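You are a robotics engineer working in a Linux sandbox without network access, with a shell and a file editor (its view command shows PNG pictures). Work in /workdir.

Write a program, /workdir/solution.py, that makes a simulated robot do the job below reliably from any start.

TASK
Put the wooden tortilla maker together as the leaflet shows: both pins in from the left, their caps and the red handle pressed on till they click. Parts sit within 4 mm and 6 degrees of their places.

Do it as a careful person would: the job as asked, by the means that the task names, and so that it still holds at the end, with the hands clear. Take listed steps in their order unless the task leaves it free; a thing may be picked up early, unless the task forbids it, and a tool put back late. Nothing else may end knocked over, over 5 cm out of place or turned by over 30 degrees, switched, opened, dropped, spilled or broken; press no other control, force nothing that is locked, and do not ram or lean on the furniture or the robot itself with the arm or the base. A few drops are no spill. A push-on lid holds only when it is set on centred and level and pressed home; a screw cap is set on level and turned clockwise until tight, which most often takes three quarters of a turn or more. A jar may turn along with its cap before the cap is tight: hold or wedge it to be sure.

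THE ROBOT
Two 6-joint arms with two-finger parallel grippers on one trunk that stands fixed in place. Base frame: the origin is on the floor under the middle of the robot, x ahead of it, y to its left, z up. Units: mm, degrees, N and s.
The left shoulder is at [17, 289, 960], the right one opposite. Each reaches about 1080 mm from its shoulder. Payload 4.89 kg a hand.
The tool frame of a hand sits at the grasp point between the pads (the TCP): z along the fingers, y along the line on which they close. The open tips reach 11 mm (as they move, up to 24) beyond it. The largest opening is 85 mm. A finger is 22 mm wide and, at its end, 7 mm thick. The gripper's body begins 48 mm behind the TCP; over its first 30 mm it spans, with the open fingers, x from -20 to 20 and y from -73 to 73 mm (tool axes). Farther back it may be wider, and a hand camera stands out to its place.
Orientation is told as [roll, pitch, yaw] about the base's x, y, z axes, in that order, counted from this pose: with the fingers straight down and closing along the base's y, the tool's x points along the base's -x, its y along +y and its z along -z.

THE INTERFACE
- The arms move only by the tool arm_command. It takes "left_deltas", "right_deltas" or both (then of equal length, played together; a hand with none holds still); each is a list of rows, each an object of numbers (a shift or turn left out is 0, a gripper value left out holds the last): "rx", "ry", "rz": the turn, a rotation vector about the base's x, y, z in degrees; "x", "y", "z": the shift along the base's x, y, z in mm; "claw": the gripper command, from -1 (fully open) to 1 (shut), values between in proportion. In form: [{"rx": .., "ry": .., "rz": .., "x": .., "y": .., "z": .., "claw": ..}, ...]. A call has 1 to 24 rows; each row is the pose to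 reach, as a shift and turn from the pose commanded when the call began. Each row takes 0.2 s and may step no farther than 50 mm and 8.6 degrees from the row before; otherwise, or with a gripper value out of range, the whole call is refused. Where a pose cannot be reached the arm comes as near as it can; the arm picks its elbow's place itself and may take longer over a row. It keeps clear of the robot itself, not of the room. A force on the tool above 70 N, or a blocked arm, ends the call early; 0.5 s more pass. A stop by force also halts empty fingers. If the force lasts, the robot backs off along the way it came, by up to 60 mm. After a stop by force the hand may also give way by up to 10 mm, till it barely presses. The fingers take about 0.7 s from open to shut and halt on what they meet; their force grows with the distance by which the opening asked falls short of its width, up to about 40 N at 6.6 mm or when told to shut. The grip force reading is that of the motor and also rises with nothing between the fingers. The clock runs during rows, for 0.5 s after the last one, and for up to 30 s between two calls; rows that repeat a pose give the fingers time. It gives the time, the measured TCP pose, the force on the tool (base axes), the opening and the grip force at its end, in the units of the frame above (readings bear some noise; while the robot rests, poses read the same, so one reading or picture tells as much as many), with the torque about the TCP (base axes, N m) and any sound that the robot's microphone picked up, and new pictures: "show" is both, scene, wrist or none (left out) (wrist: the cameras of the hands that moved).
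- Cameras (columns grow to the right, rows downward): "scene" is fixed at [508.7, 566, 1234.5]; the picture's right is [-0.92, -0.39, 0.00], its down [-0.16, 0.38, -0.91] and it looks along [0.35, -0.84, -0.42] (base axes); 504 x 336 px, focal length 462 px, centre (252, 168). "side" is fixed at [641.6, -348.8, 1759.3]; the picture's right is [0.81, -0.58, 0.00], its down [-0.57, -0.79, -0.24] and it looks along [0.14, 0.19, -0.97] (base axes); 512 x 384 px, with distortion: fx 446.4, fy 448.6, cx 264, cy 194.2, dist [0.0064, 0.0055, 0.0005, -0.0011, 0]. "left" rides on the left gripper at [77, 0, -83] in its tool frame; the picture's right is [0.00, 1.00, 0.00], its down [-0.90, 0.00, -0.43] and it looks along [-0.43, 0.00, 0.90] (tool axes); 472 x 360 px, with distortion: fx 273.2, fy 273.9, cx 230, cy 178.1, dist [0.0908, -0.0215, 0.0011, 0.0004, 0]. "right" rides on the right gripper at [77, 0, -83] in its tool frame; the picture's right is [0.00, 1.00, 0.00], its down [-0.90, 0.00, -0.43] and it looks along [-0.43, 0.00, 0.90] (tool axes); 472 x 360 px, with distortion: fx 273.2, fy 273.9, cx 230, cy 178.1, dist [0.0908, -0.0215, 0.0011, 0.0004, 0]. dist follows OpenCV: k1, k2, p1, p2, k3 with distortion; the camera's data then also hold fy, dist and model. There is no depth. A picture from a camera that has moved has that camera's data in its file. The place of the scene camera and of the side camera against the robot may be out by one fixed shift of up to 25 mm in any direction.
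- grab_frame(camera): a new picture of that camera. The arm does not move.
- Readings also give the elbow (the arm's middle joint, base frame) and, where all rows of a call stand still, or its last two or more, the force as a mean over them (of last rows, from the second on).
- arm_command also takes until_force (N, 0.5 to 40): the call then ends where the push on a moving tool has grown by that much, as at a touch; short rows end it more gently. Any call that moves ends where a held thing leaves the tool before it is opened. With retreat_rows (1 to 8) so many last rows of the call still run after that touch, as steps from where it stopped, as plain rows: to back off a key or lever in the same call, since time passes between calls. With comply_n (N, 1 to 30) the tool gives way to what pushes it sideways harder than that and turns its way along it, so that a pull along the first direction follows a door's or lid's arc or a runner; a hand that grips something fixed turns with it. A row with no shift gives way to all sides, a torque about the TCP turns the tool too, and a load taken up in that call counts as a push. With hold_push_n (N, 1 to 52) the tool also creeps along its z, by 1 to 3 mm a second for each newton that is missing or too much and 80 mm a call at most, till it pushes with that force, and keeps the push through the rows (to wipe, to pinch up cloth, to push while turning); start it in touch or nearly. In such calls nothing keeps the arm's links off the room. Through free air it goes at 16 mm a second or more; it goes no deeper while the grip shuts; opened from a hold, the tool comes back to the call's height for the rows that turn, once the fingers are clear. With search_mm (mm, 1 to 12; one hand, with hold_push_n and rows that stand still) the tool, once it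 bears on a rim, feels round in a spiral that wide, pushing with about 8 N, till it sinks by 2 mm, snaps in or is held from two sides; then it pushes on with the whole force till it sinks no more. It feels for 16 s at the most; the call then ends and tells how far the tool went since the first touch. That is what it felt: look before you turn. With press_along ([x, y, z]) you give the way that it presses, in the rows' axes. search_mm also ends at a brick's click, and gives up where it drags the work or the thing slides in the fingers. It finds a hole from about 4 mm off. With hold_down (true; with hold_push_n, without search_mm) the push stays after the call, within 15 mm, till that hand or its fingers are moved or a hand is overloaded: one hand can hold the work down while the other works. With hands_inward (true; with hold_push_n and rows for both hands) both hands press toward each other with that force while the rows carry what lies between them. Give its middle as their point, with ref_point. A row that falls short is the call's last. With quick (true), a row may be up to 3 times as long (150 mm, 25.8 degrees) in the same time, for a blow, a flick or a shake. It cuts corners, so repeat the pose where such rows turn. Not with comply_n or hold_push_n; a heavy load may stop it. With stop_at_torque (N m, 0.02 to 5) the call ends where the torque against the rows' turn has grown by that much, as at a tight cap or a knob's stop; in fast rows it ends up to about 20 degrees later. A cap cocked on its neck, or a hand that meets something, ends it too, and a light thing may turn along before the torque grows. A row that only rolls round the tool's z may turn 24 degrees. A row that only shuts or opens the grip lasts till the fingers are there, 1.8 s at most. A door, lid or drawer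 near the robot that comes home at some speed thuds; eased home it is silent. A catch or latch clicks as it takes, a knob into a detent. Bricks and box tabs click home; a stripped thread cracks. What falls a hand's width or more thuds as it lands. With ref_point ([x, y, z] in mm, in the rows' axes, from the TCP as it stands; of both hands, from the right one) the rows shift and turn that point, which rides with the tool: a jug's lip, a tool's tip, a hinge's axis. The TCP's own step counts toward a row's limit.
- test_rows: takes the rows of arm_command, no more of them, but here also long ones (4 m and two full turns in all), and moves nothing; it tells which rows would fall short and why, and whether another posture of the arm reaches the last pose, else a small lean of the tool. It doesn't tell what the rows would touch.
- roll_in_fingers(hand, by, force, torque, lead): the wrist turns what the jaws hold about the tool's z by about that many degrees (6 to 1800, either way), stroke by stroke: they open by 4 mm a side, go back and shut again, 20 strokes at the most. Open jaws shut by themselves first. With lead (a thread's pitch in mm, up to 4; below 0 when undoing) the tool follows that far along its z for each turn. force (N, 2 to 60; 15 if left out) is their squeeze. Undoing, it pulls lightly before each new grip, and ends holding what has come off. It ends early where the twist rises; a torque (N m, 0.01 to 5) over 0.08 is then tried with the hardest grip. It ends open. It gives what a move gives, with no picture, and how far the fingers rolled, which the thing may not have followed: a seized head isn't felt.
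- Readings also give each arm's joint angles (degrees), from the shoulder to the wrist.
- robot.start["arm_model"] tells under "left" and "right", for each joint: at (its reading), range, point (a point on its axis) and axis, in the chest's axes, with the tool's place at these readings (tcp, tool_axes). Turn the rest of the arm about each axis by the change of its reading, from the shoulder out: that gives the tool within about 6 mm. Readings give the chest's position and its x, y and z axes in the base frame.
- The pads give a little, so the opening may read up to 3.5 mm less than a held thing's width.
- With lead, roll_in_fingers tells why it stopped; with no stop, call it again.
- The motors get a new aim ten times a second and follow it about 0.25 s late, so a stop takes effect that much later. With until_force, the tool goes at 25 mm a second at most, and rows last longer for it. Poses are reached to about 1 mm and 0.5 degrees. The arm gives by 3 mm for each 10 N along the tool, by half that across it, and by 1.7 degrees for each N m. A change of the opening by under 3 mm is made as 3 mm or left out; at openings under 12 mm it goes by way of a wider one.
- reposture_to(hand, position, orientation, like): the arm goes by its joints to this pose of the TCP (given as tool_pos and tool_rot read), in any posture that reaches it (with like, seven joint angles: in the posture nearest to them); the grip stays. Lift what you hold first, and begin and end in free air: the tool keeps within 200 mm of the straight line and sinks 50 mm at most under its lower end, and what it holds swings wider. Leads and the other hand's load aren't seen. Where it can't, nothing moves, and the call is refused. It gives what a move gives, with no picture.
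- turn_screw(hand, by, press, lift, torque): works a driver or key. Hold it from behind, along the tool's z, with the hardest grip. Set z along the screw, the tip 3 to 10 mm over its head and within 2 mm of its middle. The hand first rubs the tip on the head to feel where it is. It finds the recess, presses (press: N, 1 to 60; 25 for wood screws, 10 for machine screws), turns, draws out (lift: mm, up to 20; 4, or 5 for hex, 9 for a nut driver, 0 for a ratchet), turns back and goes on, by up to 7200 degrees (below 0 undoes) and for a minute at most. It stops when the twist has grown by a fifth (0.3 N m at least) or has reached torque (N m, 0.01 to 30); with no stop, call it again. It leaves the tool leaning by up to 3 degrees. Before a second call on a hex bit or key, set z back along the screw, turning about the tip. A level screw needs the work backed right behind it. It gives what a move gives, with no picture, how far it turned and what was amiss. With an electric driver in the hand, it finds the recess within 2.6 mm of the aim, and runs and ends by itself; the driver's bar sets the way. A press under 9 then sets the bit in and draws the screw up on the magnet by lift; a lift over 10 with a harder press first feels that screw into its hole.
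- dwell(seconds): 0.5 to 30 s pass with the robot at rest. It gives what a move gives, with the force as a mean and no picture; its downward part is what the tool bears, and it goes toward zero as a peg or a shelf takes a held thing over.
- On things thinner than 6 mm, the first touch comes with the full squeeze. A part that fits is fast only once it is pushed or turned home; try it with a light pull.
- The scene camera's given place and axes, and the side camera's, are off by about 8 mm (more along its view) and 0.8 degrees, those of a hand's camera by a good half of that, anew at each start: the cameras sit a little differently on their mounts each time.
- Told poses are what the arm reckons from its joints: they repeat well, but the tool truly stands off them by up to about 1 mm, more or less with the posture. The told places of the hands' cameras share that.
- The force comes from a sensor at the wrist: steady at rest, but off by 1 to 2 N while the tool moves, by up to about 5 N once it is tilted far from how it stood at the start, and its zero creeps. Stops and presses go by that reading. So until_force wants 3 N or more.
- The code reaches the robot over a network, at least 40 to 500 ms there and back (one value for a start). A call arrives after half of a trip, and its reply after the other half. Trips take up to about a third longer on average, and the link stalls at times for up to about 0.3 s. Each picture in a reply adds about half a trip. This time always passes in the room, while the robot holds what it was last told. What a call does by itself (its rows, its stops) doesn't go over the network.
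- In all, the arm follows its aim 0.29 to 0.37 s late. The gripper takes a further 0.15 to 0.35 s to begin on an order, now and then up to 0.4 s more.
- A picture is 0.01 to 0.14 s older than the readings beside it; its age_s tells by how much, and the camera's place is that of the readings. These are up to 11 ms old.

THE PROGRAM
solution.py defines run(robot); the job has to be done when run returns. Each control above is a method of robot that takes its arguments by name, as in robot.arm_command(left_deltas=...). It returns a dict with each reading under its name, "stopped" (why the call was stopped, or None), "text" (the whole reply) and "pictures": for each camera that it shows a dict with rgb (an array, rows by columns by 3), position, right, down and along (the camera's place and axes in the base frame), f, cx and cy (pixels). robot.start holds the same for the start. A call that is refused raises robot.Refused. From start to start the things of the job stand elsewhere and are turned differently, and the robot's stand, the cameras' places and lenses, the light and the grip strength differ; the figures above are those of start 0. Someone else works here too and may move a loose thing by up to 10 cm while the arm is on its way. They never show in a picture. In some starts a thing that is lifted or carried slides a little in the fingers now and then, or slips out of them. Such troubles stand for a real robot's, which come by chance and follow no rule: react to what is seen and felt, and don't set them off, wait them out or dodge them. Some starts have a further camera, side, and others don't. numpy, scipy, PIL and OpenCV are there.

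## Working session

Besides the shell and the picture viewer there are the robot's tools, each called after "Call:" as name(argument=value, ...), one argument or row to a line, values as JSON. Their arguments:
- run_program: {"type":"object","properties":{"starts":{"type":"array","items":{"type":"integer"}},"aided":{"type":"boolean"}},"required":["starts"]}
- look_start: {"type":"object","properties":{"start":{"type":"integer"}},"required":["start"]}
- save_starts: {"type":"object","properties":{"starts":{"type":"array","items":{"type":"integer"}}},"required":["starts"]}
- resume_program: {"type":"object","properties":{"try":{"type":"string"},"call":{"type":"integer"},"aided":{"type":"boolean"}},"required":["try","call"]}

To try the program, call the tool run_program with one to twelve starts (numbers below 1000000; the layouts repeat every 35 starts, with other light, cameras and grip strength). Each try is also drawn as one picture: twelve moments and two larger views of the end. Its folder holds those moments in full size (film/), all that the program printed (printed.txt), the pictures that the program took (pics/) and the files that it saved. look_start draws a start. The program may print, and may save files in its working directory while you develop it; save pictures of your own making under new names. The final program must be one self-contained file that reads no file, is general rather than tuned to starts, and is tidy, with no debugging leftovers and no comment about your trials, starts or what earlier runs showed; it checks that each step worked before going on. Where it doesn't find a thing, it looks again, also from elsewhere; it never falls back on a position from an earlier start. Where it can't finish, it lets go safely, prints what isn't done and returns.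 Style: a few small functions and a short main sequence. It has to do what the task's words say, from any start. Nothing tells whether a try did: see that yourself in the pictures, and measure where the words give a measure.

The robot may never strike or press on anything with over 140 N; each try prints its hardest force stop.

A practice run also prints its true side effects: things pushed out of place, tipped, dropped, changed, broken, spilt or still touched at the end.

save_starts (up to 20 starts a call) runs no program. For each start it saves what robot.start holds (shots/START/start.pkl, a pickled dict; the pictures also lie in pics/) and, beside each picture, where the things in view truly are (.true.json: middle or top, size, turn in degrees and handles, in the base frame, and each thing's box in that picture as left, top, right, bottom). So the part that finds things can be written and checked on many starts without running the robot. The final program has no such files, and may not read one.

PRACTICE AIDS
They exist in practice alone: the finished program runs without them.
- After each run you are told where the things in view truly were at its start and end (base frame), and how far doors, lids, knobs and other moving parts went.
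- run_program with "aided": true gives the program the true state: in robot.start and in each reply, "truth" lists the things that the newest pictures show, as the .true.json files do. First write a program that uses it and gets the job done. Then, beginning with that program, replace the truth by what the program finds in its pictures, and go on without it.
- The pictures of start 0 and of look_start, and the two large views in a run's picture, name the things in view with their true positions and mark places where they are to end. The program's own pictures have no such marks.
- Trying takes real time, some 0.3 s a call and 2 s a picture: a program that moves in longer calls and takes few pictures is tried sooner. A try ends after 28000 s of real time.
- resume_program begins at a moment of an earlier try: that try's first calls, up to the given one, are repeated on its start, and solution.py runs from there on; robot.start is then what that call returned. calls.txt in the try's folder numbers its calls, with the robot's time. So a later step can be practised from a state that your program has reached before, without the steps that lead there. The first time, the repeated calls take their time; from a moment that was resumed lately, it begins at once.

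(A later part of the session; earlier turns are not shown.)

```bash
cd /workdir && ls && wc -l src/*.py && cat src/10_geom.py src/20_parts.py
```

```text
build.sh
dev.py
kin0.py
lib0.py
mont.py
montp.py
pics
runs
shots
sn.py
solution.py
src
start0
tmp
zoom.py
  163 src/10_geom.py
   49 src/20_parts.py
  120 src/30_arm.py
  169 src/40_vision.py
  121 src/45_fit.py
  228 src/50_find.py
   97 src/60_plan.py
  114 src/70_job.py
  120 src/80_steps.py
   11 src/90_main.py
   32 src/95_debug.py
 1224 total
import collections
import functools
import itertools

import cv2
import numpy as np
from scipy import ndimage
from scipy.spatial.transform import Rotation


# ---------------------------------------------------------------- poses

def pose(x=0.0, y=0.0, z=0.0, roll=0.0, pitch=0.0, yaw=0.0):
    T = np.eye(4)
    T[:3, 3] = x, y, z
    if roll or pitch or yaw:
        T[:3, :3] = Rotation.from_euler("xyz", [roll, pitch, yaw], degrees=True).as_matrix()
    return T


def twist(v):
    """The pose of a shift (mm) and a rotation vector (degrees)."""
    T = pose(*v[:3])
    T[:3, :3] = cv2.Rodrigues(np.radians(np.asarray(v[3:], float)))[0]
    return T


def inverse(T):
    I = np.eye(4)
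    I[:3, :3] = T[:3, :3].T
    I[:3, 3] = -T[:3, 3] @ T[:3, :3]
    return I


def apply(T, points):
    return np.asarray(points, float) @ T[:3, :3].T + T[:3, 3]


def turn_between(A, B):
    return Rotation.from_matrix(B[:3, :3] @ A[:3, :3].T).as_rotvec(degrees=True)


def heading(T):
    return float(np.degrees(np.arctan2(T[1, 0], T[0, 0])))


def norm(v):
    return np.linalg.norm(v, axis=-1)


def unit(v):
    return v / np.maximum(norm(v), 1e-9)[..., None]


def wrap(angle):
    return (angle + 180) % 360 - 180


# ---------------------------------------------------------------- shapes

FAR = 22.0


class Prism:
    """A convex outline drawn out along one axis."""

    def __init__(self, axis, low, high, outline):
        n = len(outline)
        a, b = (np.insert(np.array(outline, float), axis, end, axis=1) for end in sorted((low, high)))
        along = np.tile(np.eye(3)[axis], (n, 1))
        side = unit(np.cross(np.roll(a, -1, 0) - a, along))
        side *= np.sign(side[0] @ (a[0] - a.mean(0)))
        self.corners = np.r_[a, b]
        self.normals = np.r_[side, -along[:1], along[:1]]
        self.offsets = (self.corners @ self.normals.T).max(0)
        self.edges = np.r_[np.stack([a, np.roll(a, -1, 0), side, -along], 1),
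                           np.stack([b, np.roll(b, -1, 0), side, along], 1),
                           np.stack([a, b, side, np.roll(side, 1, 0)], 1)]

    def clearance(self, points):
        return (self.normals @ points.T - self.offsets[:, None]).max(0)

    def lies_beside(self, points):
        return ((points @ self.normals.T).min(0) - self.offsets).max() > FAR

    def hides(self, points, eye):
        gap = points @ self.normals.T - self.offsets + 0.15
        rate = (eye - points) @ self.normals.T
        t = -gap / np.where(abs(rate) < 1e-9, 1e-9, rate)
        return np.where(rate <= -1e-9, t, 0).max(1) < np.where(rate > -1e-9, t, 1).min(1)


def box(x0, x1, y0, y1, z0, z1):
    return Prism(2, z0, z1, [(x0, y0), (x1, y0), (x1, y1), (x0, y1)])


def ring(u, v, radius, sides=24, start=0.0):
    angles = np.radians(start + np.arange(sides) * 360 / sides)
    return np.c_[u + radius * np.cos(angles), v + radius * np.sin(angles)]


def arch(y0, y1, x, z, radius, foot):
    return Prism(1, y0, y1, [(x + radius, foot), *ring(x, z, radius)[:13], (x - radius, foot)])


def rim(axis, at, facing, u, v, radius):
    """The edges of a hole's mouth."""
    a = np.insert(ring(u, v, radius * 1.035, 12), axis, at, axis=1)
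    normal = np.tile(np.eye(3)[axis] * facing, (12, 1))
    return np.stack([a, np.roll(a, -1, 0), normal, normal], 1)


class Shape:
    """A part as a union of prisms, with sample points on the edges that a camera can see."""

    def __init__(self, prisms, rims=(), spacing=4.0, outline_only=False):
        self.prisms = prisms
        self.corners = np.concatenate([p.corners for p in prisms])
        self.bounds = box(*np.c_[self.corners.min(0), self.corners.max(0)].ravel())
        self.middle = np.r_[self.bounds.corners.mean(0)[:2], prisms[0].corners[:, 2].mean()]
        self.radius = norm(self.corners - self.middle).max()
        self.edges = np.concatenate([p.edges for p in prisms] + list(rims))
        counts = np.maximum(1, np.round(norm(self.edges[:, 1] - self.edges[:, 0]) / spacing)).astype(int)
        index = np.repeat(np.arange(len(counts)), counts)
        share = np.concatenate([(np.arange(n) + 0.5) / n for n in counts])[:, None]
        a, b, n1, n2 = self.edges[index].transpose(1, 0, 2)
        points = a + (b - a) * share
        bend = (n1 * n2).sum(1)
        is_rim = bend > 0.9999
        keep = is_rim | (self.clearance(points + 0.2 * (n1 + n2)) > 0)
        for u, v in ((n1, n2), (n2, n1)):
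            keep &= (bend > 0.8) | (self.clearance(points + 0.4 * u - 0.1 * v) > 0)
        self.index, self.share = index[keep], share[keep]
        self.points, self.tangents, self.n1, self.n2 = points[keep], unit(b - a)[keep], n1[keep], n2[keep]
        self.sharp, self.is_rim = (is_rim | (bend < 0.8))[keep] & (not outline_only), is_rim[keep]

    def clearance(self, points):
        return np.min([p.clearance(points) for p in self.prisms], axis=0)

    def nearest(self, points):
        near = points[self.bounds.clearance(points) < FAR]
        return self.clearance(near).min(initial=FAR) if len(near) else FAR

    def hides(self, points, eye, skip_last=False):
        hidden = self.bounds.hides(points, eye)
        if hidden.any():
            hidden[hidden] = np.any([p.hides(points[hidden], eye) for p in self.prisms[:len(self.prisms) - skip_last]], axis=0)
        return hidden

    def seen_from(self, eye):
        sight = eye - self.points
        front1, front2 = (sight * self.n1).sum(1) > 0, (sight * self.n2).sum(1) > 0
        index = np.flatnonzero((front1 != front2) | (self.sharp & front1))
        return index[~self.hides(self.points[index], eye)]


def gap_between(a, A, b, B):
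    """About how far two shapes are apart, up to FAR; negative where they overlap."""
    M = inverse(B) @ A
    corners = apply(M, a.corners)
    if b.bounds.lies_beside(corners) or all(prism.lies_beside(corners) for prism in b.prisms):
        return FAR
    return min(b.nearest(np.r_[corners, apply(M, a.points)]), a.nearest(apply(inverse(M), b.points)))


# ---------------------------------------------------------------- the kit
# Boards, block and lever: x runs from the hinge to the fork, y to the left, z up.
# Pins, caps and handle: x is the way in which they are pushed on.

TABLE = 740.0
HINGE_X, HINGE_Z, BOARD_Y = -100.0, 37.0, 80.0
FORK_X, FORK_Z, FORK_Y = 94.0, 79.2, 32.0
PIN_LENGTH = {"long pin": 172.0, "short pin": 76.0}
HEAD = 14.0


def bottom_board():
    prisms = [box(-112.3, 112.3, -79.2, 79.2, 4, 25), box(78, 110, -12.8, 12.8, 25, 67.2), box(107, 110, -12.8, 12.8, 67.2, 76.5)]
    rims = []
    for s in (1, -1):
        for x, z, radius, inner, outer in ((HINGE_X, HINGE_Z, 13, 31.3, 79.8), (FORK_X, FORK_Z, 16, 12.8, 31.8)):
            prisms.append(arch(s * inner, s * outer, x, z, radius, 25))
            rims += [rim(1, s * outer, s, x, z, 4.4), rim(1, s * inner, -s, x, z, 4.4)]
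    return Shape(prisms, rims)


def top_board():
    prisms = [box(14.5, 176, -79, 79, 0, 19), Prism(1, -30, 30, ring(0, 12, 11.9)), box(6, 14.5, -30, 30, 0, 19), box(117, 133, -60, 60, 19, 34.5)]
    prisms += [Prism(2, 19, 33.7, ring(80, y, 4.1, 12)) for y in (30, -30)]
    return Shape(prisms, [rim(1, s * 30, s, 0, 12, 4.4) for s in (1, -1)])


def lever():
    prisms = [box(-185.3, -7.4, -11.3, 11.3, -11.6, 11.6), Prism(1, -11.6, 11.6, ring(0, 0, 11.6)), Prism(0, -211, -185.3, ring(0, 0, 6.9))]
    return Shape(prisms, [rim(1, s * 11.6, s, 0, 0, 4.3) for s in (1, -1)])


def pin(length):
    return Shape([Prism(0, 0, length - 2, ring(0, 0, 4, 16)), Prism(0, -HEAD, 0, ring(0, 0, 8.7, 16))], spacing=2.5, outline_only=True)


def socket(half_length, radius, bore):
    outline = ring(0, 0, radius / np.cos(np.pi / 8), 8, 22.5)
    return Shape([Prism(0, -half_length, half_length, outline)], [rim(0, half_length + 1, 1, 0, 0, bore)], spacing=radius / 5)


SHAPES = {
    "bottom board": bottom_board(), "top board": top_board(), "lever": lever(),
    "block": Shape([box(-13.8, 13.8, -45.9, 45.9, 0, 23)], [rim(2, 23, 1, 0, y, 4.6) for y in (30, -30)], spacing=3),
    "long pin": pin(PIN_LENGTH["long pin"]), "short pin": pin(PIN_LENGTH["short pin"]),
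    "cap": socket(7.4, 9, 4.1), "handle": socket(29.9, 14, 7),
}
```

```bash
cd /workdir && cat src/30_arm.py src/40_vision.py
```

```text
# ---------------------------------------------------------------- the arms

DOWN = np.diag([-1.0, 1.0, -1.0, 1.0])
UP = np.array([0.0, 0.0, 1.0])
CAMERA = (77.0, 0.0, -83.0)


def fingertip(width):
    """How far the fingers reach beyond the TCP at an opening."""
    return np.sqrt(57 ** 2 - (width / 2 - 6.3) ** 2) - 33


def leaning(T):
    """Splits a tool pose's turn into its lean from straight down (a rotation vector) and its yaw."""
    z = T[:3, 2]
    lean = unit(np.cross(-UP, z)) * np.degrees(np.arccos(np.clip(-z[2], -1, 1)))
    return lean, heading(twist(np.r_[0, 0, 0, -lean]) @ T @ DOWN)


def shifted(T, by):
    return pose(*by) @ T


class Arm:
    """Kinematics and commands of one arm."""

    def __init__(self, robot, side, readings):
        self.robot, self.side, self.readings = robot, side, readings
        model = robot.start["arm_model"][side]
        points, axes = np.array(model["point"]), np.array(model["axis"])
        self.base = points[0] + robot.start["chest position"]
        self.offset = (points[6] - points[0]) @ axes[1]
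        self.links = norm(np.cross(points[3] - points[1], axes[1])), norm(np.cross(points[4] - points[3], axes[1]))
        self.wrist = norm(np.cross(points[6] - points[5], axes[6]))
        self.tool = norm(np.cross(model["tcp"] - points[5], axes[5]))
        self.aimed = self.T

    @property
    def T(self):
        return pose(*self.readings[self.side + "_tool_pos"], *self.readings[self.side + "_tool_rot"]) @ DOWN

    @property
    def width(self):
        return self.readings[self.side + "_gripper_width"]

    @property
    def force(self):
        return np.array(self.readings.get(self.side + "_mean force", self.readings[self.side + "_force"]))

    def bearing(self, T):
        """The direction in which the arm's plane points, in radians."""
        d = T[:3, 3] - self.tool * T[:3, 2] - self.base
        return np.arctan2(d[1], d[0]) - np.arcsin(np.clip(self.offset / np.hypot(d[0], d[1]), -1, 1))

    def wrist_points(self, T):
        bearing = self.bearing(T)
        across = np.array([-np.sin(bearing), np.cos(bearing), 0])
        last = T[:3, 3] - self.tool * T[:3, 2]
        middle = last - self.wrist * unit(np.cross(T[:3, 2], across))
        return last, middle, middle - self.offset * across

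    def slack(self, T):
        """By how many mm the arm could stretch farther at this pose; negative where it cannot take it."""
        last, middle, first = self.wrist_points(T)
        forward = unit(last - middle)
        if forward @ T[:3, 0] > np.cos(np.radians(12)) or abs(unit(middle - first) @ T[:3, 2]) > 0.92 or forward[2] > 0.95:
            return -1.0
        return sum(self.links) - 12 - norm(first - self.base)

    def bones(self, T):
        """Points along the arm's middle line, from the shoulder to the gripper's body."""
        last, middle, first = self.wrist_points(T)
        span = first - self.base
        rise = np.sqrt(max(np.mean(self.links) ** 2 - span @ span / 4, 0))
        elbow = self.base + span / 2 + rise * unit(np.cross(span, np.cross(UP, span)))
        joints = [elbow, (elbow + first) / 2, first, middle, last, last + 120 * T[:3, 2]]
        return np.concatenate([np.linspace(a, b, 5) for a, b in zip(joints, joints[1:])])

    def line(self, A, B, step, turn):
        """Poses from A to B on which the last joint does not pass its end."""
        ends = []
        for T in (A, B):
            lean, yaw = leaning(T)
            bearing = np.degrees(self.bearing(T))
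            ends.append(np.r_[T[:3, 3], lean, bearing + wrap(yaw - bearing)])
        change = ends[1] - ends[0]
        count = int(max(norm(change[:3]) / step, (norm(change[3:6]) + abs(change[6])) / turn)) + 1
        stops = ends[0] + np.outer(np.arange(1, count + 1) / count, change)
        return [twist(v[:6]) @ pose(yaw=v[6]) @ DOWN for v in stops]

    def command(self, rows, **options):
        reply = self.robot.arm_command(**{self.side + "_deltas": rows}, **options)
        self.readings.clear()
        self.readings.update(reply)
        note(self, rows, options, reply)  #DBG
        return reply

    def trim(self, share):
        """Draws the reckoning of the commanded pose toward the measured one."""
        by = share * np.r_[self.T[:3, 3] - self.aimed[:3, 3], turn_between(self.aimed, self.T)]
        self.aimed = pose(*self.aimed[:3, 3]) @ twist(by) @ shifted(self.aimed, -self.aimed[:3, 3])

    def follow(self, poses, **options):
        """Runs through the poses; tells whether it got to the last one."""
        keys = "x", "y", "z", "rx", "ry", "rz"
        for batch in (poses[i:i + 24] for i in range(0, len(poses), 24)):
            rows = [dict(zip(keys, map(float, np.r_[T[:3, 3] - self.aimed[:3, 3], turn_between(self.aimed, T)]))) for T in batch]
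            if self.command(rows, **options)["stopped"] or norm(self.T[:3, 3] - batch[-1][:3, 3]) > 5 + 0.35 * norm(self.force):
                self.trim(1)
                return False
            self.aimed = batch[-1]
        return True

    def move(self, T, step=40, turn=8, **options):
        return self.follow(self.line(self.aimed, T, step, turn), **options)

    def open_to(self, width):
        self.command([{"claw": float(np.clip(1 - width / 42.5, -1, 1))}])


# ---------------------------------------------------------------- seeing

class Body:
    """A thing with a shape and a pose: in the base frame, or in that of the hand or the body that carries it."""

    def __init__(self, kind, T, hand=None, shape=None):
        self.kind, self.T, self.hand, self.on = kind, T, hand, None
        self.shape = shape or SHAPES[kind]

    def world(self, tools=None):
        return tools[self.hand] @ self.T if self.hand else self.on.T @ self.T if self.on else self.T


@functools.lru_cache(None)
def pads(width):
    tip, half = fingertip(width), width / 2
    outline = [(-11, tip - 37), (11, tip - 37), *ring(6.5, tip - 4.5, 4.5, 16)[:5], *ring(-6.5, tip - 4.5, 4.5, 16)[4:9]]
    return Shape([Prism(1, s * half, s * (half + 6.6), outline) for s in (1, -1)], spacing=2, outline_only=True)


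@functools.lru_cache(None)
def gripper(width):
    """The hand without its pads; the camera's housing is the last prism."""
    tip, half = fingertip(width), width / 2
    prisms = [box(-20, 20, -30, 30, -78, -48), Prism(2, -290, -78, ring(0, 0, 43, 8, 22.5)), box(-62, -38, -22, 22, -122, -74)]
    for s in (1, -1):
        links = [(half, tip - 36), (half + 26, tip - 32), (half + 33, tip - 45), (half / 3 + 61, -65), (half / 3 + 61, -88), (0, -88), (0, -55)]
        links = cv2.convexHull(np.float32(links))[:, 0] * (s, 1)
        prisms += [box(-10, 10, s * (half + 6.5), s * (half + 16), tip - 38, tip - 2), Prism(0, -20, 20, links)]
    return Shape(prisms + [box(38, 112, -19, 19, -128, -76)], spacing=12)


class View:
    """A picture of a hand's camera, with the poses and openings of both hands."""

    def __init__(self, picture, side, mount, tools, widths):
        self.picture, self.side, self.mount, self.tools = picture, side, mount, tools
        self.rgb = cv2.GaussianBlur(picture["rgb"].astype(np.float32), (0, 0), 0.6)
        self.told = pose(*picture["position"])
        self.told[:3, :3] = Rotation.from_matrix(np.c_[picture["right"], picture["down"], picture["along"]]).as_matrix()
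        self.error = np.zeros(6)
        self.pads = {s: Body("pads", np.eye(4), s, pads(round(w, 1))) for s, w in widths.items()}
        self.hands = [Body("gripper", np.eye(4), s, gripper(round(w))) for s, w in widths.items()] + list(self.pads.values())

    @property
    def camera(self):
        return self.told @ twist(self.mount + self.error)

    def shine(self):
        """High on narrow things that are brighter than their surroundings and rich in fine lines."""
        grey = np.log(self.rgb.mean(2) + 10)
        fine = cv2.GaussianBlur(abs(grey - cv2.GaussianBlur(grey, (0, 0), 1.5)), (0, 0), 1)
        bright = cv2.morphologyEx(grey, cv2.MORPH_TOPHAT, np.ones((31, 31), np.uint8))
        return np.sqrt(fine / (fine + 0.025) * (bright + 0.04) / (bright + 0.18))

    def project(self, points):
        c = self.picture
        local = apply(inverse(self.camera), points)
        x, y = np.moveaxis(local[..., :2] / np.maximum(local[..., 2:], 1), -1, 0)
        k1, k2, p1, p2, k3 = c.get("dist", np.zeros(5))
        r = np.minimum(x * x + y * y, 2)
        radial = 1 + r * (k1 + r * (k2 + r * k3))
        u = x * radial + 2 * p1 * x * y + p2 * (r + 2 * x * x)
        v = y * radial + 2 * p2 * x * y + p1 * (r + 2 * y * y)
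        return np.where(r[..., None] < 2, np.stack([c["f"] * u + c["cx"], c.get("fy", c["f"]) * v + c["cy"]], -1), -99)

    def place_of(self, body):
        """Where a body is; what the camera's own hand holds shares the error of this view."""
        T = body.world(self.tools)
        return self.camera @ inverse(self.told @ twist(self.mount)) @ T if body.hand == self.side else T

    def shows(self, points, bodies=(), but=None):
        """Which points lie in the picture and are hidden neither by the bodies nor by a hand."""
        uv, eye = self.project(points), self.camera[:3, 3]
        shown = ((uv > 4) & (uv < np.array(self.rgb.shape[1::-1]) - 5)).all(1)
        for body in [*bodies, *self.hands]:
            if body is not but and shown.any():
                to_body = inverse(self.place_of(body))
                own = body.kind == "gripper" and body.hand == self.side
                shown[shown] = ~body.shape.hides(apply(to_body, points[shown]), apply(to_body, eye), skip_last=own)
        return shown

    def sample(self, uv, image=None):
        uv = np.float32(uv)
        return cv2.remap(self.rgb if image is None else image, uv[..., 0], uv[..., 1], cv2.INTER_LINEAR, borderMode=cv2.BORDER_REPLICATE)


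class Edges:
    """The edge points of a body that a view shows, and the picture's contrast across each of them."""

    def __init__(self, view, body, others):
        self.view, self.body = view, body
        T = view.place_of(body)
        index = body.shape.seen_from(apply(inverse(T), view.camera[:3, 3]))
        if body.kind in PIN_LENGTH:
            index = index[(body.shape.points[index, 0] < 0) | (abs(body.shape.tangents[index, 0]) < 0.9)]
        self.index = index[view.shows(apply(T, body.shape.points[index]), others, but=body)]

    def measure(self, reach):
        view, shape, index = self.view, self.body.shape, self.index
        T, camera = view.place_of(self.body), view.camera
        self.points = apply(T, shape.points[index])
        self.uv = view.project(self.points)
        along = unit(view.project(self.points + 0.1 * shape.tangents[index] @ T[:3, :3].T) - self.uv)
        across = np.c_[-along[:, 1], along[:, 0]]
        local = apply(inverse(camera), self.points)
        self.rate = np.c_[across, -(across * local[:, :2]).sum(1) / local[:, 2]] * (view.picture["f"] / local[:, 2:]) @ camera[:3, :3].T
        outward = np.where((self.rate @ T[:3, :3] * (shape.n1 + shape.n2)[index]).sum(1) < 0, -1, 1)[:, None]
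        across, self.rate = across * outward, self.rate * outward
        steps = np.arange(-reach - 1.25, reach + 1.3, 0.5)
        grid = self.uv[:, None] + across[:, None] * steps[:, None]
        profile = np.mean([view.sample(grid + k * along[:, None]) for k in (-2.2, -0.7, 0.7, 2.2)], axis=0)
        level = profile.mean((1, 2), keepdims=True) + 8
        light = (profile / level) ** 2.2 * np.sqrt(level * 100) / 2.2
        self.contrast = norm(light[:, 3:] - light[:, :-3])
        self.trust = np.where(self.points[:, 2] < TABLE + (4.5 if self.body.kind == "bottom board" else 1.5), 0.15, 1.0)
        self.offsets = steps[:-3] + 0.75

    def peaks(self):
        """For each point: how many pixels off the nearest clear edge lies, and how clear it is."""
        c, offsets = self.contrast, self.offsets
        merit = (c[:, 1:-1] >= c[:, 2:]) * (c[:, 1:-1] > c[:, :-2]) * np.sqrt(c[:, 1:-1]) * np.exp(-(offsets[1:-1] / offsets[-1]) ** 2)
        i, j = np.arange(len(c)), merit.argmax(1) + 1
        before, peak, after = c[i, j - 1], c[i, j], c[i, j + 1]
        found = merit.max(1) > 0
        return found * (offsets[j] + 0.25 * (before - after) / np.minimum(before - 2 * peak + after, -1e-6)), found * np.clip((peak - 3) / 9, 0, 1)

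    def slopes(self, frame):
        """Pixels across the edges for each mm and degree of a twist about a frame."""
        return np.c_[self.rate @ frame[:3, :3], np.radians(np.cross(self.points - frame[:3, 3], self.rate)) @ frame[:3, :3]]


class Shaft(Edges):
    """The middle line of a pin, in mm. Bright steel shows streaks all along it: its outline is where they end."""

    ACROSS = np.arange(-14, 14.1, 0.25)

    def __init__(self, view, body, others):
        self.view, self.body = view, body
        x = np.arange(5, PIN_LENGTH[body.kind])
        shown = view.shows(apply(view.place_of(body), np.outer(x, [1, 0, 0])), others, but=body)
        self.index = x[ndimage.binary_erosion(shown, iterations=3) & (shown.sum() > 25)]

    def streaks(self, slope):
        grid = self.points[:, None] + (self.ACROSS + slope * self.along[:, None])[..., None] * self.rate[0]
        return np.gradient(np.log(self.view.sample(self.view.project(grid)) + 30), axis=1)

    def measure(self, reach):
        T = self.view.place_of(self.body)
        self.points, self.along = apply(T, np.outer(self.index, [1, 0, 0])), self.index - self.index.mean()
        sight = self.view.camera[:3, 3] - self.points.mean(0)
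        self.rate = np.tile(unit(np.cross(T[:3, 0], sight)), (len(self.index), 1))
        self.trust = np.full(len(self.index), 0.25)
        slope = 0.0
        for step in (0.016, 0.002):
            slope = max(slope + step * np.arange(-6, 7), key=lambda s: (self.streaks(s).mean(0) ** 2).sum())
        contrast = np.mean([norm(piece.mean(0)) for piece in np.array_split(self.streaks(slope), 1 + len(self.index) // 40)], axis=0)
        level = contrast / (contrast + 0.02)
        blur = 0.3 + 1.3 * norm(sight) / self.view.picture["f"]
        beyond = abs(np.arange(-8, 8.1, 0.25)) - 4
        bands = [abs(beyond) < 0.3, beyond < 0, (beyond > blur) & (beyond < blur + 2)]
        score = np.correlate(level, sum(w * band / band.sum() for w, band in zip((0.6, 0.4, -1), bands)), "valid")
        self.miss, self.clarity = (score.argmax() - len(score) // 2) / 4 + slope * self.along, np.clip(score.max() / 0.25, 0, 1)

    def peaks(self):
        return self.miss, np.full(len(self.miss), self.clarity)
```

```bash
cd /workdir && cat src/45_fit.py src/50_find.py
```

```text
FLAT = np.array([1.0, 1, 0, 0, 0, 1])
MOUNT_SPREAD = np.array([4, 4, 4, 0.4, 0.4, 0.4])
VIEW_SPREAD = np.array([0.3, 0.3, 0.3, 0.03, 0.03, 0.03])


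def pivot(body):
    """The frame about which a body is varied: between the pads if it is held, else at its middle."""
    return pose(z=16) if body.hand else body.T @ pose(*body.shape.middle)


def vary(body, by):
    frame = pivot(body)
    body.T = frame @ twist(by) @ np.linalg.solve(frame, body.T)


def body_slopes(edges, body):
    return edges.slopes(edges.view.place_of(body) @ inverse(body.T) @ pivot(body))


def gather(views, bodies, others):
    """The visible edges of the bodies and of what is mounted on them."""
    bodies = [*bodies, *(b for b in others if b.on in bodies and b not in bodies)]
    found = [Edges(view, body, others) for view in views for body in bodies]
    found += [Shaft(view, body, others) for view in views for body in bodies if body.kind in PIN_LENGTH]
    return [e for e in found if len(e.index) > 5]


def align(views, body, span, others=()):
    """Moves a body, within the span, to where most of its edges meet contrast."""
    edges = [e for e in gather(views, [body], others) if not isinstance(e, Shaft)]
    if not edges:
        return
    for e in edges:
        e.measure(24)
    every = slice(None, None, 1 + sum(len(e.index) for e in edges) // 600)
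    slopes = np.float32(np.concatenate([body_slopes(e, body) for e in edges])[every] * span)
    merit = np.concatenate([e.contrast / (e.contrast + 15) * e.trust[:, None] for e in edges])[every]
    best, rng = np.zeros((1, 6)), np.random.default_rng(0)
    for scale, blur in ((1, 2.0), (0.3, 1.0), (0.1, 0.5)):
        tries = np.clip(np.resize(best, (2000, 6)) + rng.uniform(-scale, scale, (2000, 6)), -1, 1)
        columns = np.clip(2 * np.float32(tries) @ slopes.T + merit.shape[1] / 2, 0, merit.shape[1] - 1).astype(np.int32)
        scores = ndimage.gaussian_filter1d(merit, blur)[np.arange(len(merit)), columns].sum(1)
        best = tries[np.argsort(-scores * (1 - 0.02 * ((tries * (span > 0)) ** 2).sum(1)))[:8]]
    vary(body, best[0] * span)


def fit(views, spreads, others=(), reaches=(3, 2, 2), calibrate=False):
    """Least squares on the edges: the bodies' poses, a small error of each view and, if asked, the cameras' mounts.

    The poses come out as the arm of the first view reckons."""
    edges = gather(views, spreads, others)
    unknown = {**spreads, **{view: VIEW_SPREAD * (1 if calibrate else 0.5 if view.side == views[0].side else 2.5) for view in views}}
    mounts = {view.side: view.mount for view in views if calibrate}
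    if calibrate:
        unknown.update({side: MOUNT_SPREAD for side in mounts})
        edges += [Edges(view, view.pads[view.side], others) for view in views]
    slot = {key: slice(6 * i, 6 * i + 6) for i, key in enumerate(unknown)}
    scale = np.concatenate(list(unknown.values()))
    total = np.zeros(len(scale))
    for reach in reaches if edges else ():
        rows, misses, weights = [], [], []
        for e in edges:
            e.measure(reach)
            miss, clarity = e.peaks()
            J = np.zeros((len(miss), len(scale)))
            for body in {e.body, e.body.on} & slot.keys():
                J[:, slot[body]] = body_slopes(e, body)
            if e.body.hand != e.view.side:
                J[:, slot[e.view]] = -e.slopes(e.view.camera)
            if calibrate:
                J[:, slot[e.view.side]] = -e.slopes(e.view.camera)
            rows.append(J * scale)
            misses.append(miss)
            weights.append(clarity * e.trust)
        J, miss, weight, step = np.concatenate(rows), np.concatenate(misses), np.concatenate(weights), np.zeros(len(scale))
        for width in (0.5, 0.3, 0.22, 0.22):
            weighted = J.T * (0.7 * weight / (1 + ((miss - J @ step) / (width * reach)) ** 2))
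            step = np.linalg.solve(weighted @ J + np.eye(len(scale)), weighted @ miss - total)
        total += step
        step *= scale
        for body in spreads:
            vary(body, step[slot[body]])
        for view in views:
            view.error += step[slot[view]]
        for side, mount in mounts.items():
            mount += step[slot[side]]


def match(views, body, others=(), rims_only=False):
    """The share of a body's visible edges that the pictures bear out."""
    hit, total = 0.0, 5.0
    for e in gather(views, [body], others):
        e.measure(2)
        miss, clarity = e.peaks()
        weight = e.trust * (body.shape.is_rim[e.index] if rims_only else 1)
        hit += weight @ (clarity * np.exp(-miss ** 2))
        total += weight.sum()
    return hit / total


def trace_pin(views, body, others, span, turns):
    """Fits a lying pin by its shine against its own shadow; returns the correlation."""
    length, frame = PIN_LENGTH[body.kind] + HEAD, body.T @ pose(-HEAD)
    x, y = np.meshgrid(np.arange(-span - 10, length + span + 11), np.arange(-span - 20, span + 21))
    points = apply(frame, np.stack([x, y, 0 * x], -1))
    total, weights = np.zeros(x.shape), 1e-6
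    for view in views:
        weight = view.shows(points.reshape(-1, 3), others, but=body).reshape(x.shape) * (300 / norm(points - view.camera[:3, 3])) ** 4
        total, weights = total + weight * view.sample(view.project(points), view.shine), weights + weight
    best = 0.0, body.T
    cells = np.stack([x - length / 2, y, 0 * x], -1)[span:-span, span:-span]
    for yaw in np.add.outer(turns, np.linspace(-1200, 1200, 25) / length).ravel():
        u, v, _ = np.moveaxis(apply(pose(length / 2, yaw=-yaw), cells), -1, 0)
        outline = np.clip(np.minimum(np.where(u < HEAD, 8.5, 4.5) - abs(v), length / 2 + 0.5 - abs(u - length / 2)) / 2 + 0.5, 0, 1)
        _, score, _, at = cv2.minMaxLoc(cv2.matchTemplate(np.float32(total / weights), np.float32(outline), cv2.TM_CCOEFF_NORMED))
        if score > best[0]:
            best = score, frame @ pose(length / 2 + at[0] - span, at[1] - span, yaw=yaw) @ pose(HEAD - length / 2)
    body.T = best[1]
    return best[0]


# ---------------------------------------------------------------- finding parts on the table

CELL = 2.5
FOUND = 0.14
SEARCH_LIMIT = (1150, 240)
LEAFLET_WIDTH = 430.0
LYING = {
    "bottom board": pose(), "top board": pose(), "block": pose(), "lever": pose(z=12), "cap": pose(z=9), "handle": pose(z=14),
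    "long pin": pose(z=8.8, pitch=1.6), "short pin": pose(z=8.8, pitch=3.7),
}
SEARCH = {
    "bottom board": ((0, 180), 20), "top board": ((0, 90, 180, 270), 24), "block": ((0,), 7), "lever": ((0, 180), 10),
    "cap": ((0, 45, 90, 135), 7), "handle": ((0, 180), 7), "long pin": ((0,), 14), "short pin": ((0,), 14),
}


def lying(kind, x, y, yaw):
    return pose(x, y, TABLE, yaw=yaw) @ LYING[kind]


def silhouette(shape, to_cells, size):
    mask = np.zeros(size, np.uint8)
    for prism in shape.prisms:
        cv2.fillConvexPoly(mask, cv2.convexHull(np.int32(np.round(to_cells(prism.corners)[:, 1::-1] * 16))), 1, shift=4)
    return mask


def grown(mask, mm):
    return cv2.distanceTransform(np.uint8(mask == 0), cv2.DIST_L2, 5) <= mm / CELL


def mean_over(image, mask):
    return cv2.filter2D(np.float32(image), -1, np.float32(mask / mask.sum()), borderType=cv2.BORDER_REPLICATE)


class TopView:
    """Pictures laid onto the table's plane, as maps of what each cell looks like."""

    def __init__(self, views, low, high, bodies=()):
        self.low = np.array(low, float)
        xy = np.stack(np.meshgrid(*(np.arange(a, b, CELL) for a, b in zip(low, high)), indexing="ij"), -1)
        self.xy, self.size = xy, xy.shape[:2]
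        points = np.insert(xy, 2, TABLE + 9, axis=2)
        layers = np.array([self.layer(view, points, bodies) for view in views])
        count = np.isfinite(layers[..., 0]).sum(0)
        ranked = np.sort(layers, axis=0)
        middle = [np.take_along_axis(ranked, np.maximum(k, 0)[None, ..., None], 0)[0] for k in ((count - 1) // 2, count // 2)]
        self.seen = count > 0
        self.red_green, self.green_blue, self.light, self.darkness, self.detail = np.moveaxis(np.nan_to_num(np.mean(middle, axis=0)), -1, 0)

    @staticmethod
    def layer(view, points, bodies):
        uv, shown = view.project(points), view.shows(points.reshape(-1, 3), bodies).reshape(points.shape[:2])
        log = np.log(view.rgb + 10)
        grey = log.mean(2)
        around = cv2.morphologyEx(cv2.GaussianBlur(grey, (0, 0), 1.5), cv2.MORPH_CLOSE, np.ones((41, 41), np.uint8))
        detail = abs(cv2.GaussianBlur(grey, (0, 0), 0.8) - cv2.GaussianBlur(grey, (0, 0), 2.5))
        maps = log[..., 0] - log[..., 1], log[..., 1] - log[..., 2], grey, around - grey, cv2.GaussianBlur(detail, (0, 0), 1.2)
        layer = np.dstack([view.sample(uv, cv2.GaussianBlur(m, (0, 0), 0.8)) for m in maps])
        plain = shown & (abs(layer[..., 0] + layer[..., 1]) < 0.4)
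        if plain.any():
            layer -= np.median(layer[plain], axis=0)
        return np.where(shown[..., None], layer, np.nan)

    def cells(self, points):
        return (points[..., :2] - self.low) / CELL

    def covered(self, bodies):
        mask = np.zeros(self.size, bool)
        for b in bodies:
            mask |= silhouette(b.shape, lambda p: self.cells(apply(b.world(), p)), self.size) > 0
        return mask

    def likeness(self, kind):
        def ramp(value, start, end):
            return np.clip((value - start) / (end - start), 0, 1)
        warm, red = self.red_green + self.green_blue, self.red_green - self.green_blue
        if kind == "handle":
            return ramp(red, 0.2, 0.6)
        if kind == "block":
            return ramp(self.red_green, 0.05, 0.2) * ramp(red, -0.02, 0.08)
        if kind == "cap":
            return ramp(self.darkness, 0.15, 0.6) * ramp(self.red_green, 0.25, 0.1)
        if kind in PIN_LENGTH:
            return ramp(self.detail, 0.004, 0.04) * ramp(warm, 0.35, 0.2)
        return ramp(warm, 0.12, 0.4) * ramp(red, 0.4, 0.2)

    def guesses(self, kind, taken, count):
        """The poses at which a part's outline best matches the map, away from the bodies already taken."""
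        shape, free = SHAPES[kind], ~grown(self.covered(taken), 6) & self.seen & (self.xy < SEARCH_LIMIT).all(2)
        likeness = self.likeness(kind)
        half = int((shape.radius + 16) / CELL)
        yaws, scores = np.arange(0, 180, 45 if kind == "cap" else 4), []
        for yaw in yaws:
            inside = silhouette(shape, lambda p: apply(pose(yaw=yaw), p - shape.middle) / CELL + half, (2 * half + 1,) * 2)
            around = grown(inside, 14) & ~grown(inside, 4)
            scores.append(mean_over(likeness * free, inside) - mean_over(likeness * np.where(free, 1, 0.5), around))
        score, yaw = np.max(scores, axis=0) * free, yaws[np.argmax(scores, axis=0)]
        peaks = np.argwhere((score == ndimage.maximum_filter(score, max(7, half // 2))) & (score > 0.2))
        peaks = sorted(map(tuple, peaks), key=lambda cell: -score[cell])[:count]
        return [(score[cell], self.xy[cell], yaw[cell]) for cell in peaks]

    def table_edge(self, before):
        """Where the table begins: the strongest line across the map that lies before the given x."""
        lines = self.likeness("long pin").mean(1) * (self.xy[:, 0, 0] < before)
        rise = np.gradient(ndimage.gaussian_filter1d(np.median(self.light, axis=1), 1.5))
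        return self.xy[np.argmax(lines * (0.02 + abs(rise)) * self.seen.mean(1) ** 4), 0, 0]

    def leaflet(self, beyond, boards):
        """The leaflet's stand, from the bright line of its lower edge."""
        rise = np.clip(np.gradient(ndimage.gaussian_filter(self.light, 1), axis=0), -0.05, 0.05)
        rise = np.float32(rise * self.likeness("long pin") * ~grown(self.covered(boards), 15))
        best = -np.inf, None
        for yaw in range(-20, 21):
            end = np.round(apply(pose(yaw=yaw), [0, LEAFLET_WIDTH / 2 / CELL, 0])[1::-1]).astype(int)
            line = cv2.line(np.zeros((201, 201), np.float32), 100 - end, 100 + end, 1)
            score = cv2.filter2D(rise, -1, line, borderType=cv2.BORDER_CONSTANT) * (self.xy[..., 0] > beyond)
            if score.max() > best[0]:
                best = score.max(), pose(*self.xy.reshape(-1, 2)[score.argmax()], TABLE, yaw=yaw)
        half = LEAFLET_WIDTH / 2 + 30
        return Body("leaflet", best[1], shape=Shape([Prism(1, -half, half, [(-10, 0), (130, 290), (300, 290), (300, 0)])], spacing=15))

    def clutter(self, known):
        """Large things on the table that are no part of the kit."""
        busy = np.max([self.likeness(kind) for kind in ("lever", "block", "long pin")], axis=0) > 0.6
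        busy = ndimage.binary_fill_holes(busy & ~grown(self.covered(known), 20))
        labels, count = ndimage.label(grown(~grown(~busy, 13), 10))
        blobs = [np.float32(self.xy[labels == i + 1]) for i in range(count)]
        outlines = [cv2.approxPolyDP(cv2.convexHull(b), 3, True)[:, 0] for b in blobs if len(b) * CELL ** 2 > 11000]
        return [Body("clutter", pose(z=TABLE), shape=Shape([Prism(2, 0, 65, outline)], spacing=10)) for outline in outlines]


def settle(views, body, others, span):
    """Fits a part that lies on the table by its edges; returns how well it matches."""
    turn = min(25.0, np.degrees(span / body.shape.radius))
    errors = [view.error.copy() for view in views]
    for share in () if body.kind in PIN_LENGTH else (1, 0.5):
        align(views, body, FLAT * [span, span, 0, 0, 0, turn] * share, others)
    fit(views, {body: FLAT * [3, 3, 0, 0, 0, turn]}, others)
    quality = match(views, body, others)
    for view, error in zip(views, errors):
        view.error = error
    body.T = lying(body.kind, *body.T[:2, 3], heading(body.T))
    return quality


def settle_pin(views, body, others, span):
    """The same for a pin that is too far away to show its outline."""
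    for reach, turns in ((span, (0, 180)), (4, (0,))):
        quality = trace_pin(views, body, others, reach, turns) ** 2
        body.T = lying(body.kind, *body.T[:2, 3], heading(body.T))
    return quality


def find(body, views, top, others):
    """Sets a part's pose to its best supported place on the table; returns how well that is supported."""
    best_merit, best_pose = 0.0, body.T
    turns, span = SEARCH[body.kind]
    for likeness, (x, y), yaw in top.guesses(body.kind, [b for b in others if body not in (b, b.on) and not b.hand], 4):
        if likeness * 0.8 < best_merit:
            break
        for turn in turns:
            origin = apply(pose(x, y, yaw=yaw + turn), -body.shape.middle)
            body.T = lying(body.kind, *origin[:2], yaw + turn)
            merit = likeness * (settle_pin if body.kind in PIN_LENGTH else settle)(views, body, others, span)
            vlog("   ", body.kind, round(likeness, 2), round(merit / likeness, 2), body.T[:2, 3].round(), round(heading(body.T)))  #DBG
            if merit > best_merit:
                best_merit, best_pose = merit, body.T
    body.T = best_pose
    return best_merit


class Scene:
    """The parts of the kit and what else stands on the table."""

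    AREA = (540, -720), (1220, 300)

    def __init__(self):
        self.parts = [Body(kind, None) for kind in ("bottom board", "top board", "lever", "handle", "block", "cap", "cap", "long pin", "short pin")]
        self.base = self.parts[0]
        self.fixtures = []

    @property
    def bodies(self):
        return [part for part in self.parts if part.T is not None] + self.fixtures

    @property
    def loose(self):
        return [part for part in self.parts[1:] if part.T is not None and not part.on and not part.hand]

    def map_room(self, views):
        """Calibrates the cameras on the fingers and the boards, and finds the table's edge and what is in the way."""
        fit(views, {}, reaches=(22, 16, 12, 8, 5, 3, 2), calibrate=True)
        top, boards = TopView(views, *self.AREA), []
        for board in self.parts[:2]:
            if find(board, views, top, boards) < FOUND:
                return False
            boards.append(board)
        fit(views, {board: FLAT * 5 for board in boards}, boards, (4, 3, 2, 2), calibrate=True)
        edge = top.table_edge(self.base.T[0, 3] - 110)
        self.fixtures = [Body("floor", pose(edge, 0, TABLE), shape=Shape([box(-400, 6, -1000, 600, -60, -50)], spacing=50)),
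                         top.leaflet(self.base.T[0, 3] + 60, boards)]
        self.fixtures += top.clutter(boards + self.fixtures)
        return True

    def find_all(self, views):
        """Finds every part that is neither mounted nor held; returns those that it misses, which lose their pose."""
        wanted = [part for part in self.parts if not part.on and not part.hand]
        for part in wanted[1:]:
            part.T = None
        for thin in (False, True):
            top = TopView(views, *self.AREA, self.bodies if thin else ())
            for part in wanted:
                if (part.kind in PIN_LENGTH) == thin:
                    merit = find(part, views, top, self.bodies)
                    log("found", part.kind, round(merit, 2), truth_error(part))  #DBG
                    if merit < FOUND and part is self.base:
                        return wanted
                    if merit < FOUND:
                        part.T = None
        return [part for part in wanted if part.T is None]

    def gap(self, shape, T, ignore=()):
        """How far a shape at a pose stays from the table and from what stands on it."""
        standing = [b for b in self.bodies if not b.hand and b not in ignore and b.on not in ignore]
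        return min([gap_between(shape, T, b.shape, b.world()) for b in standing], default=FAR)
```

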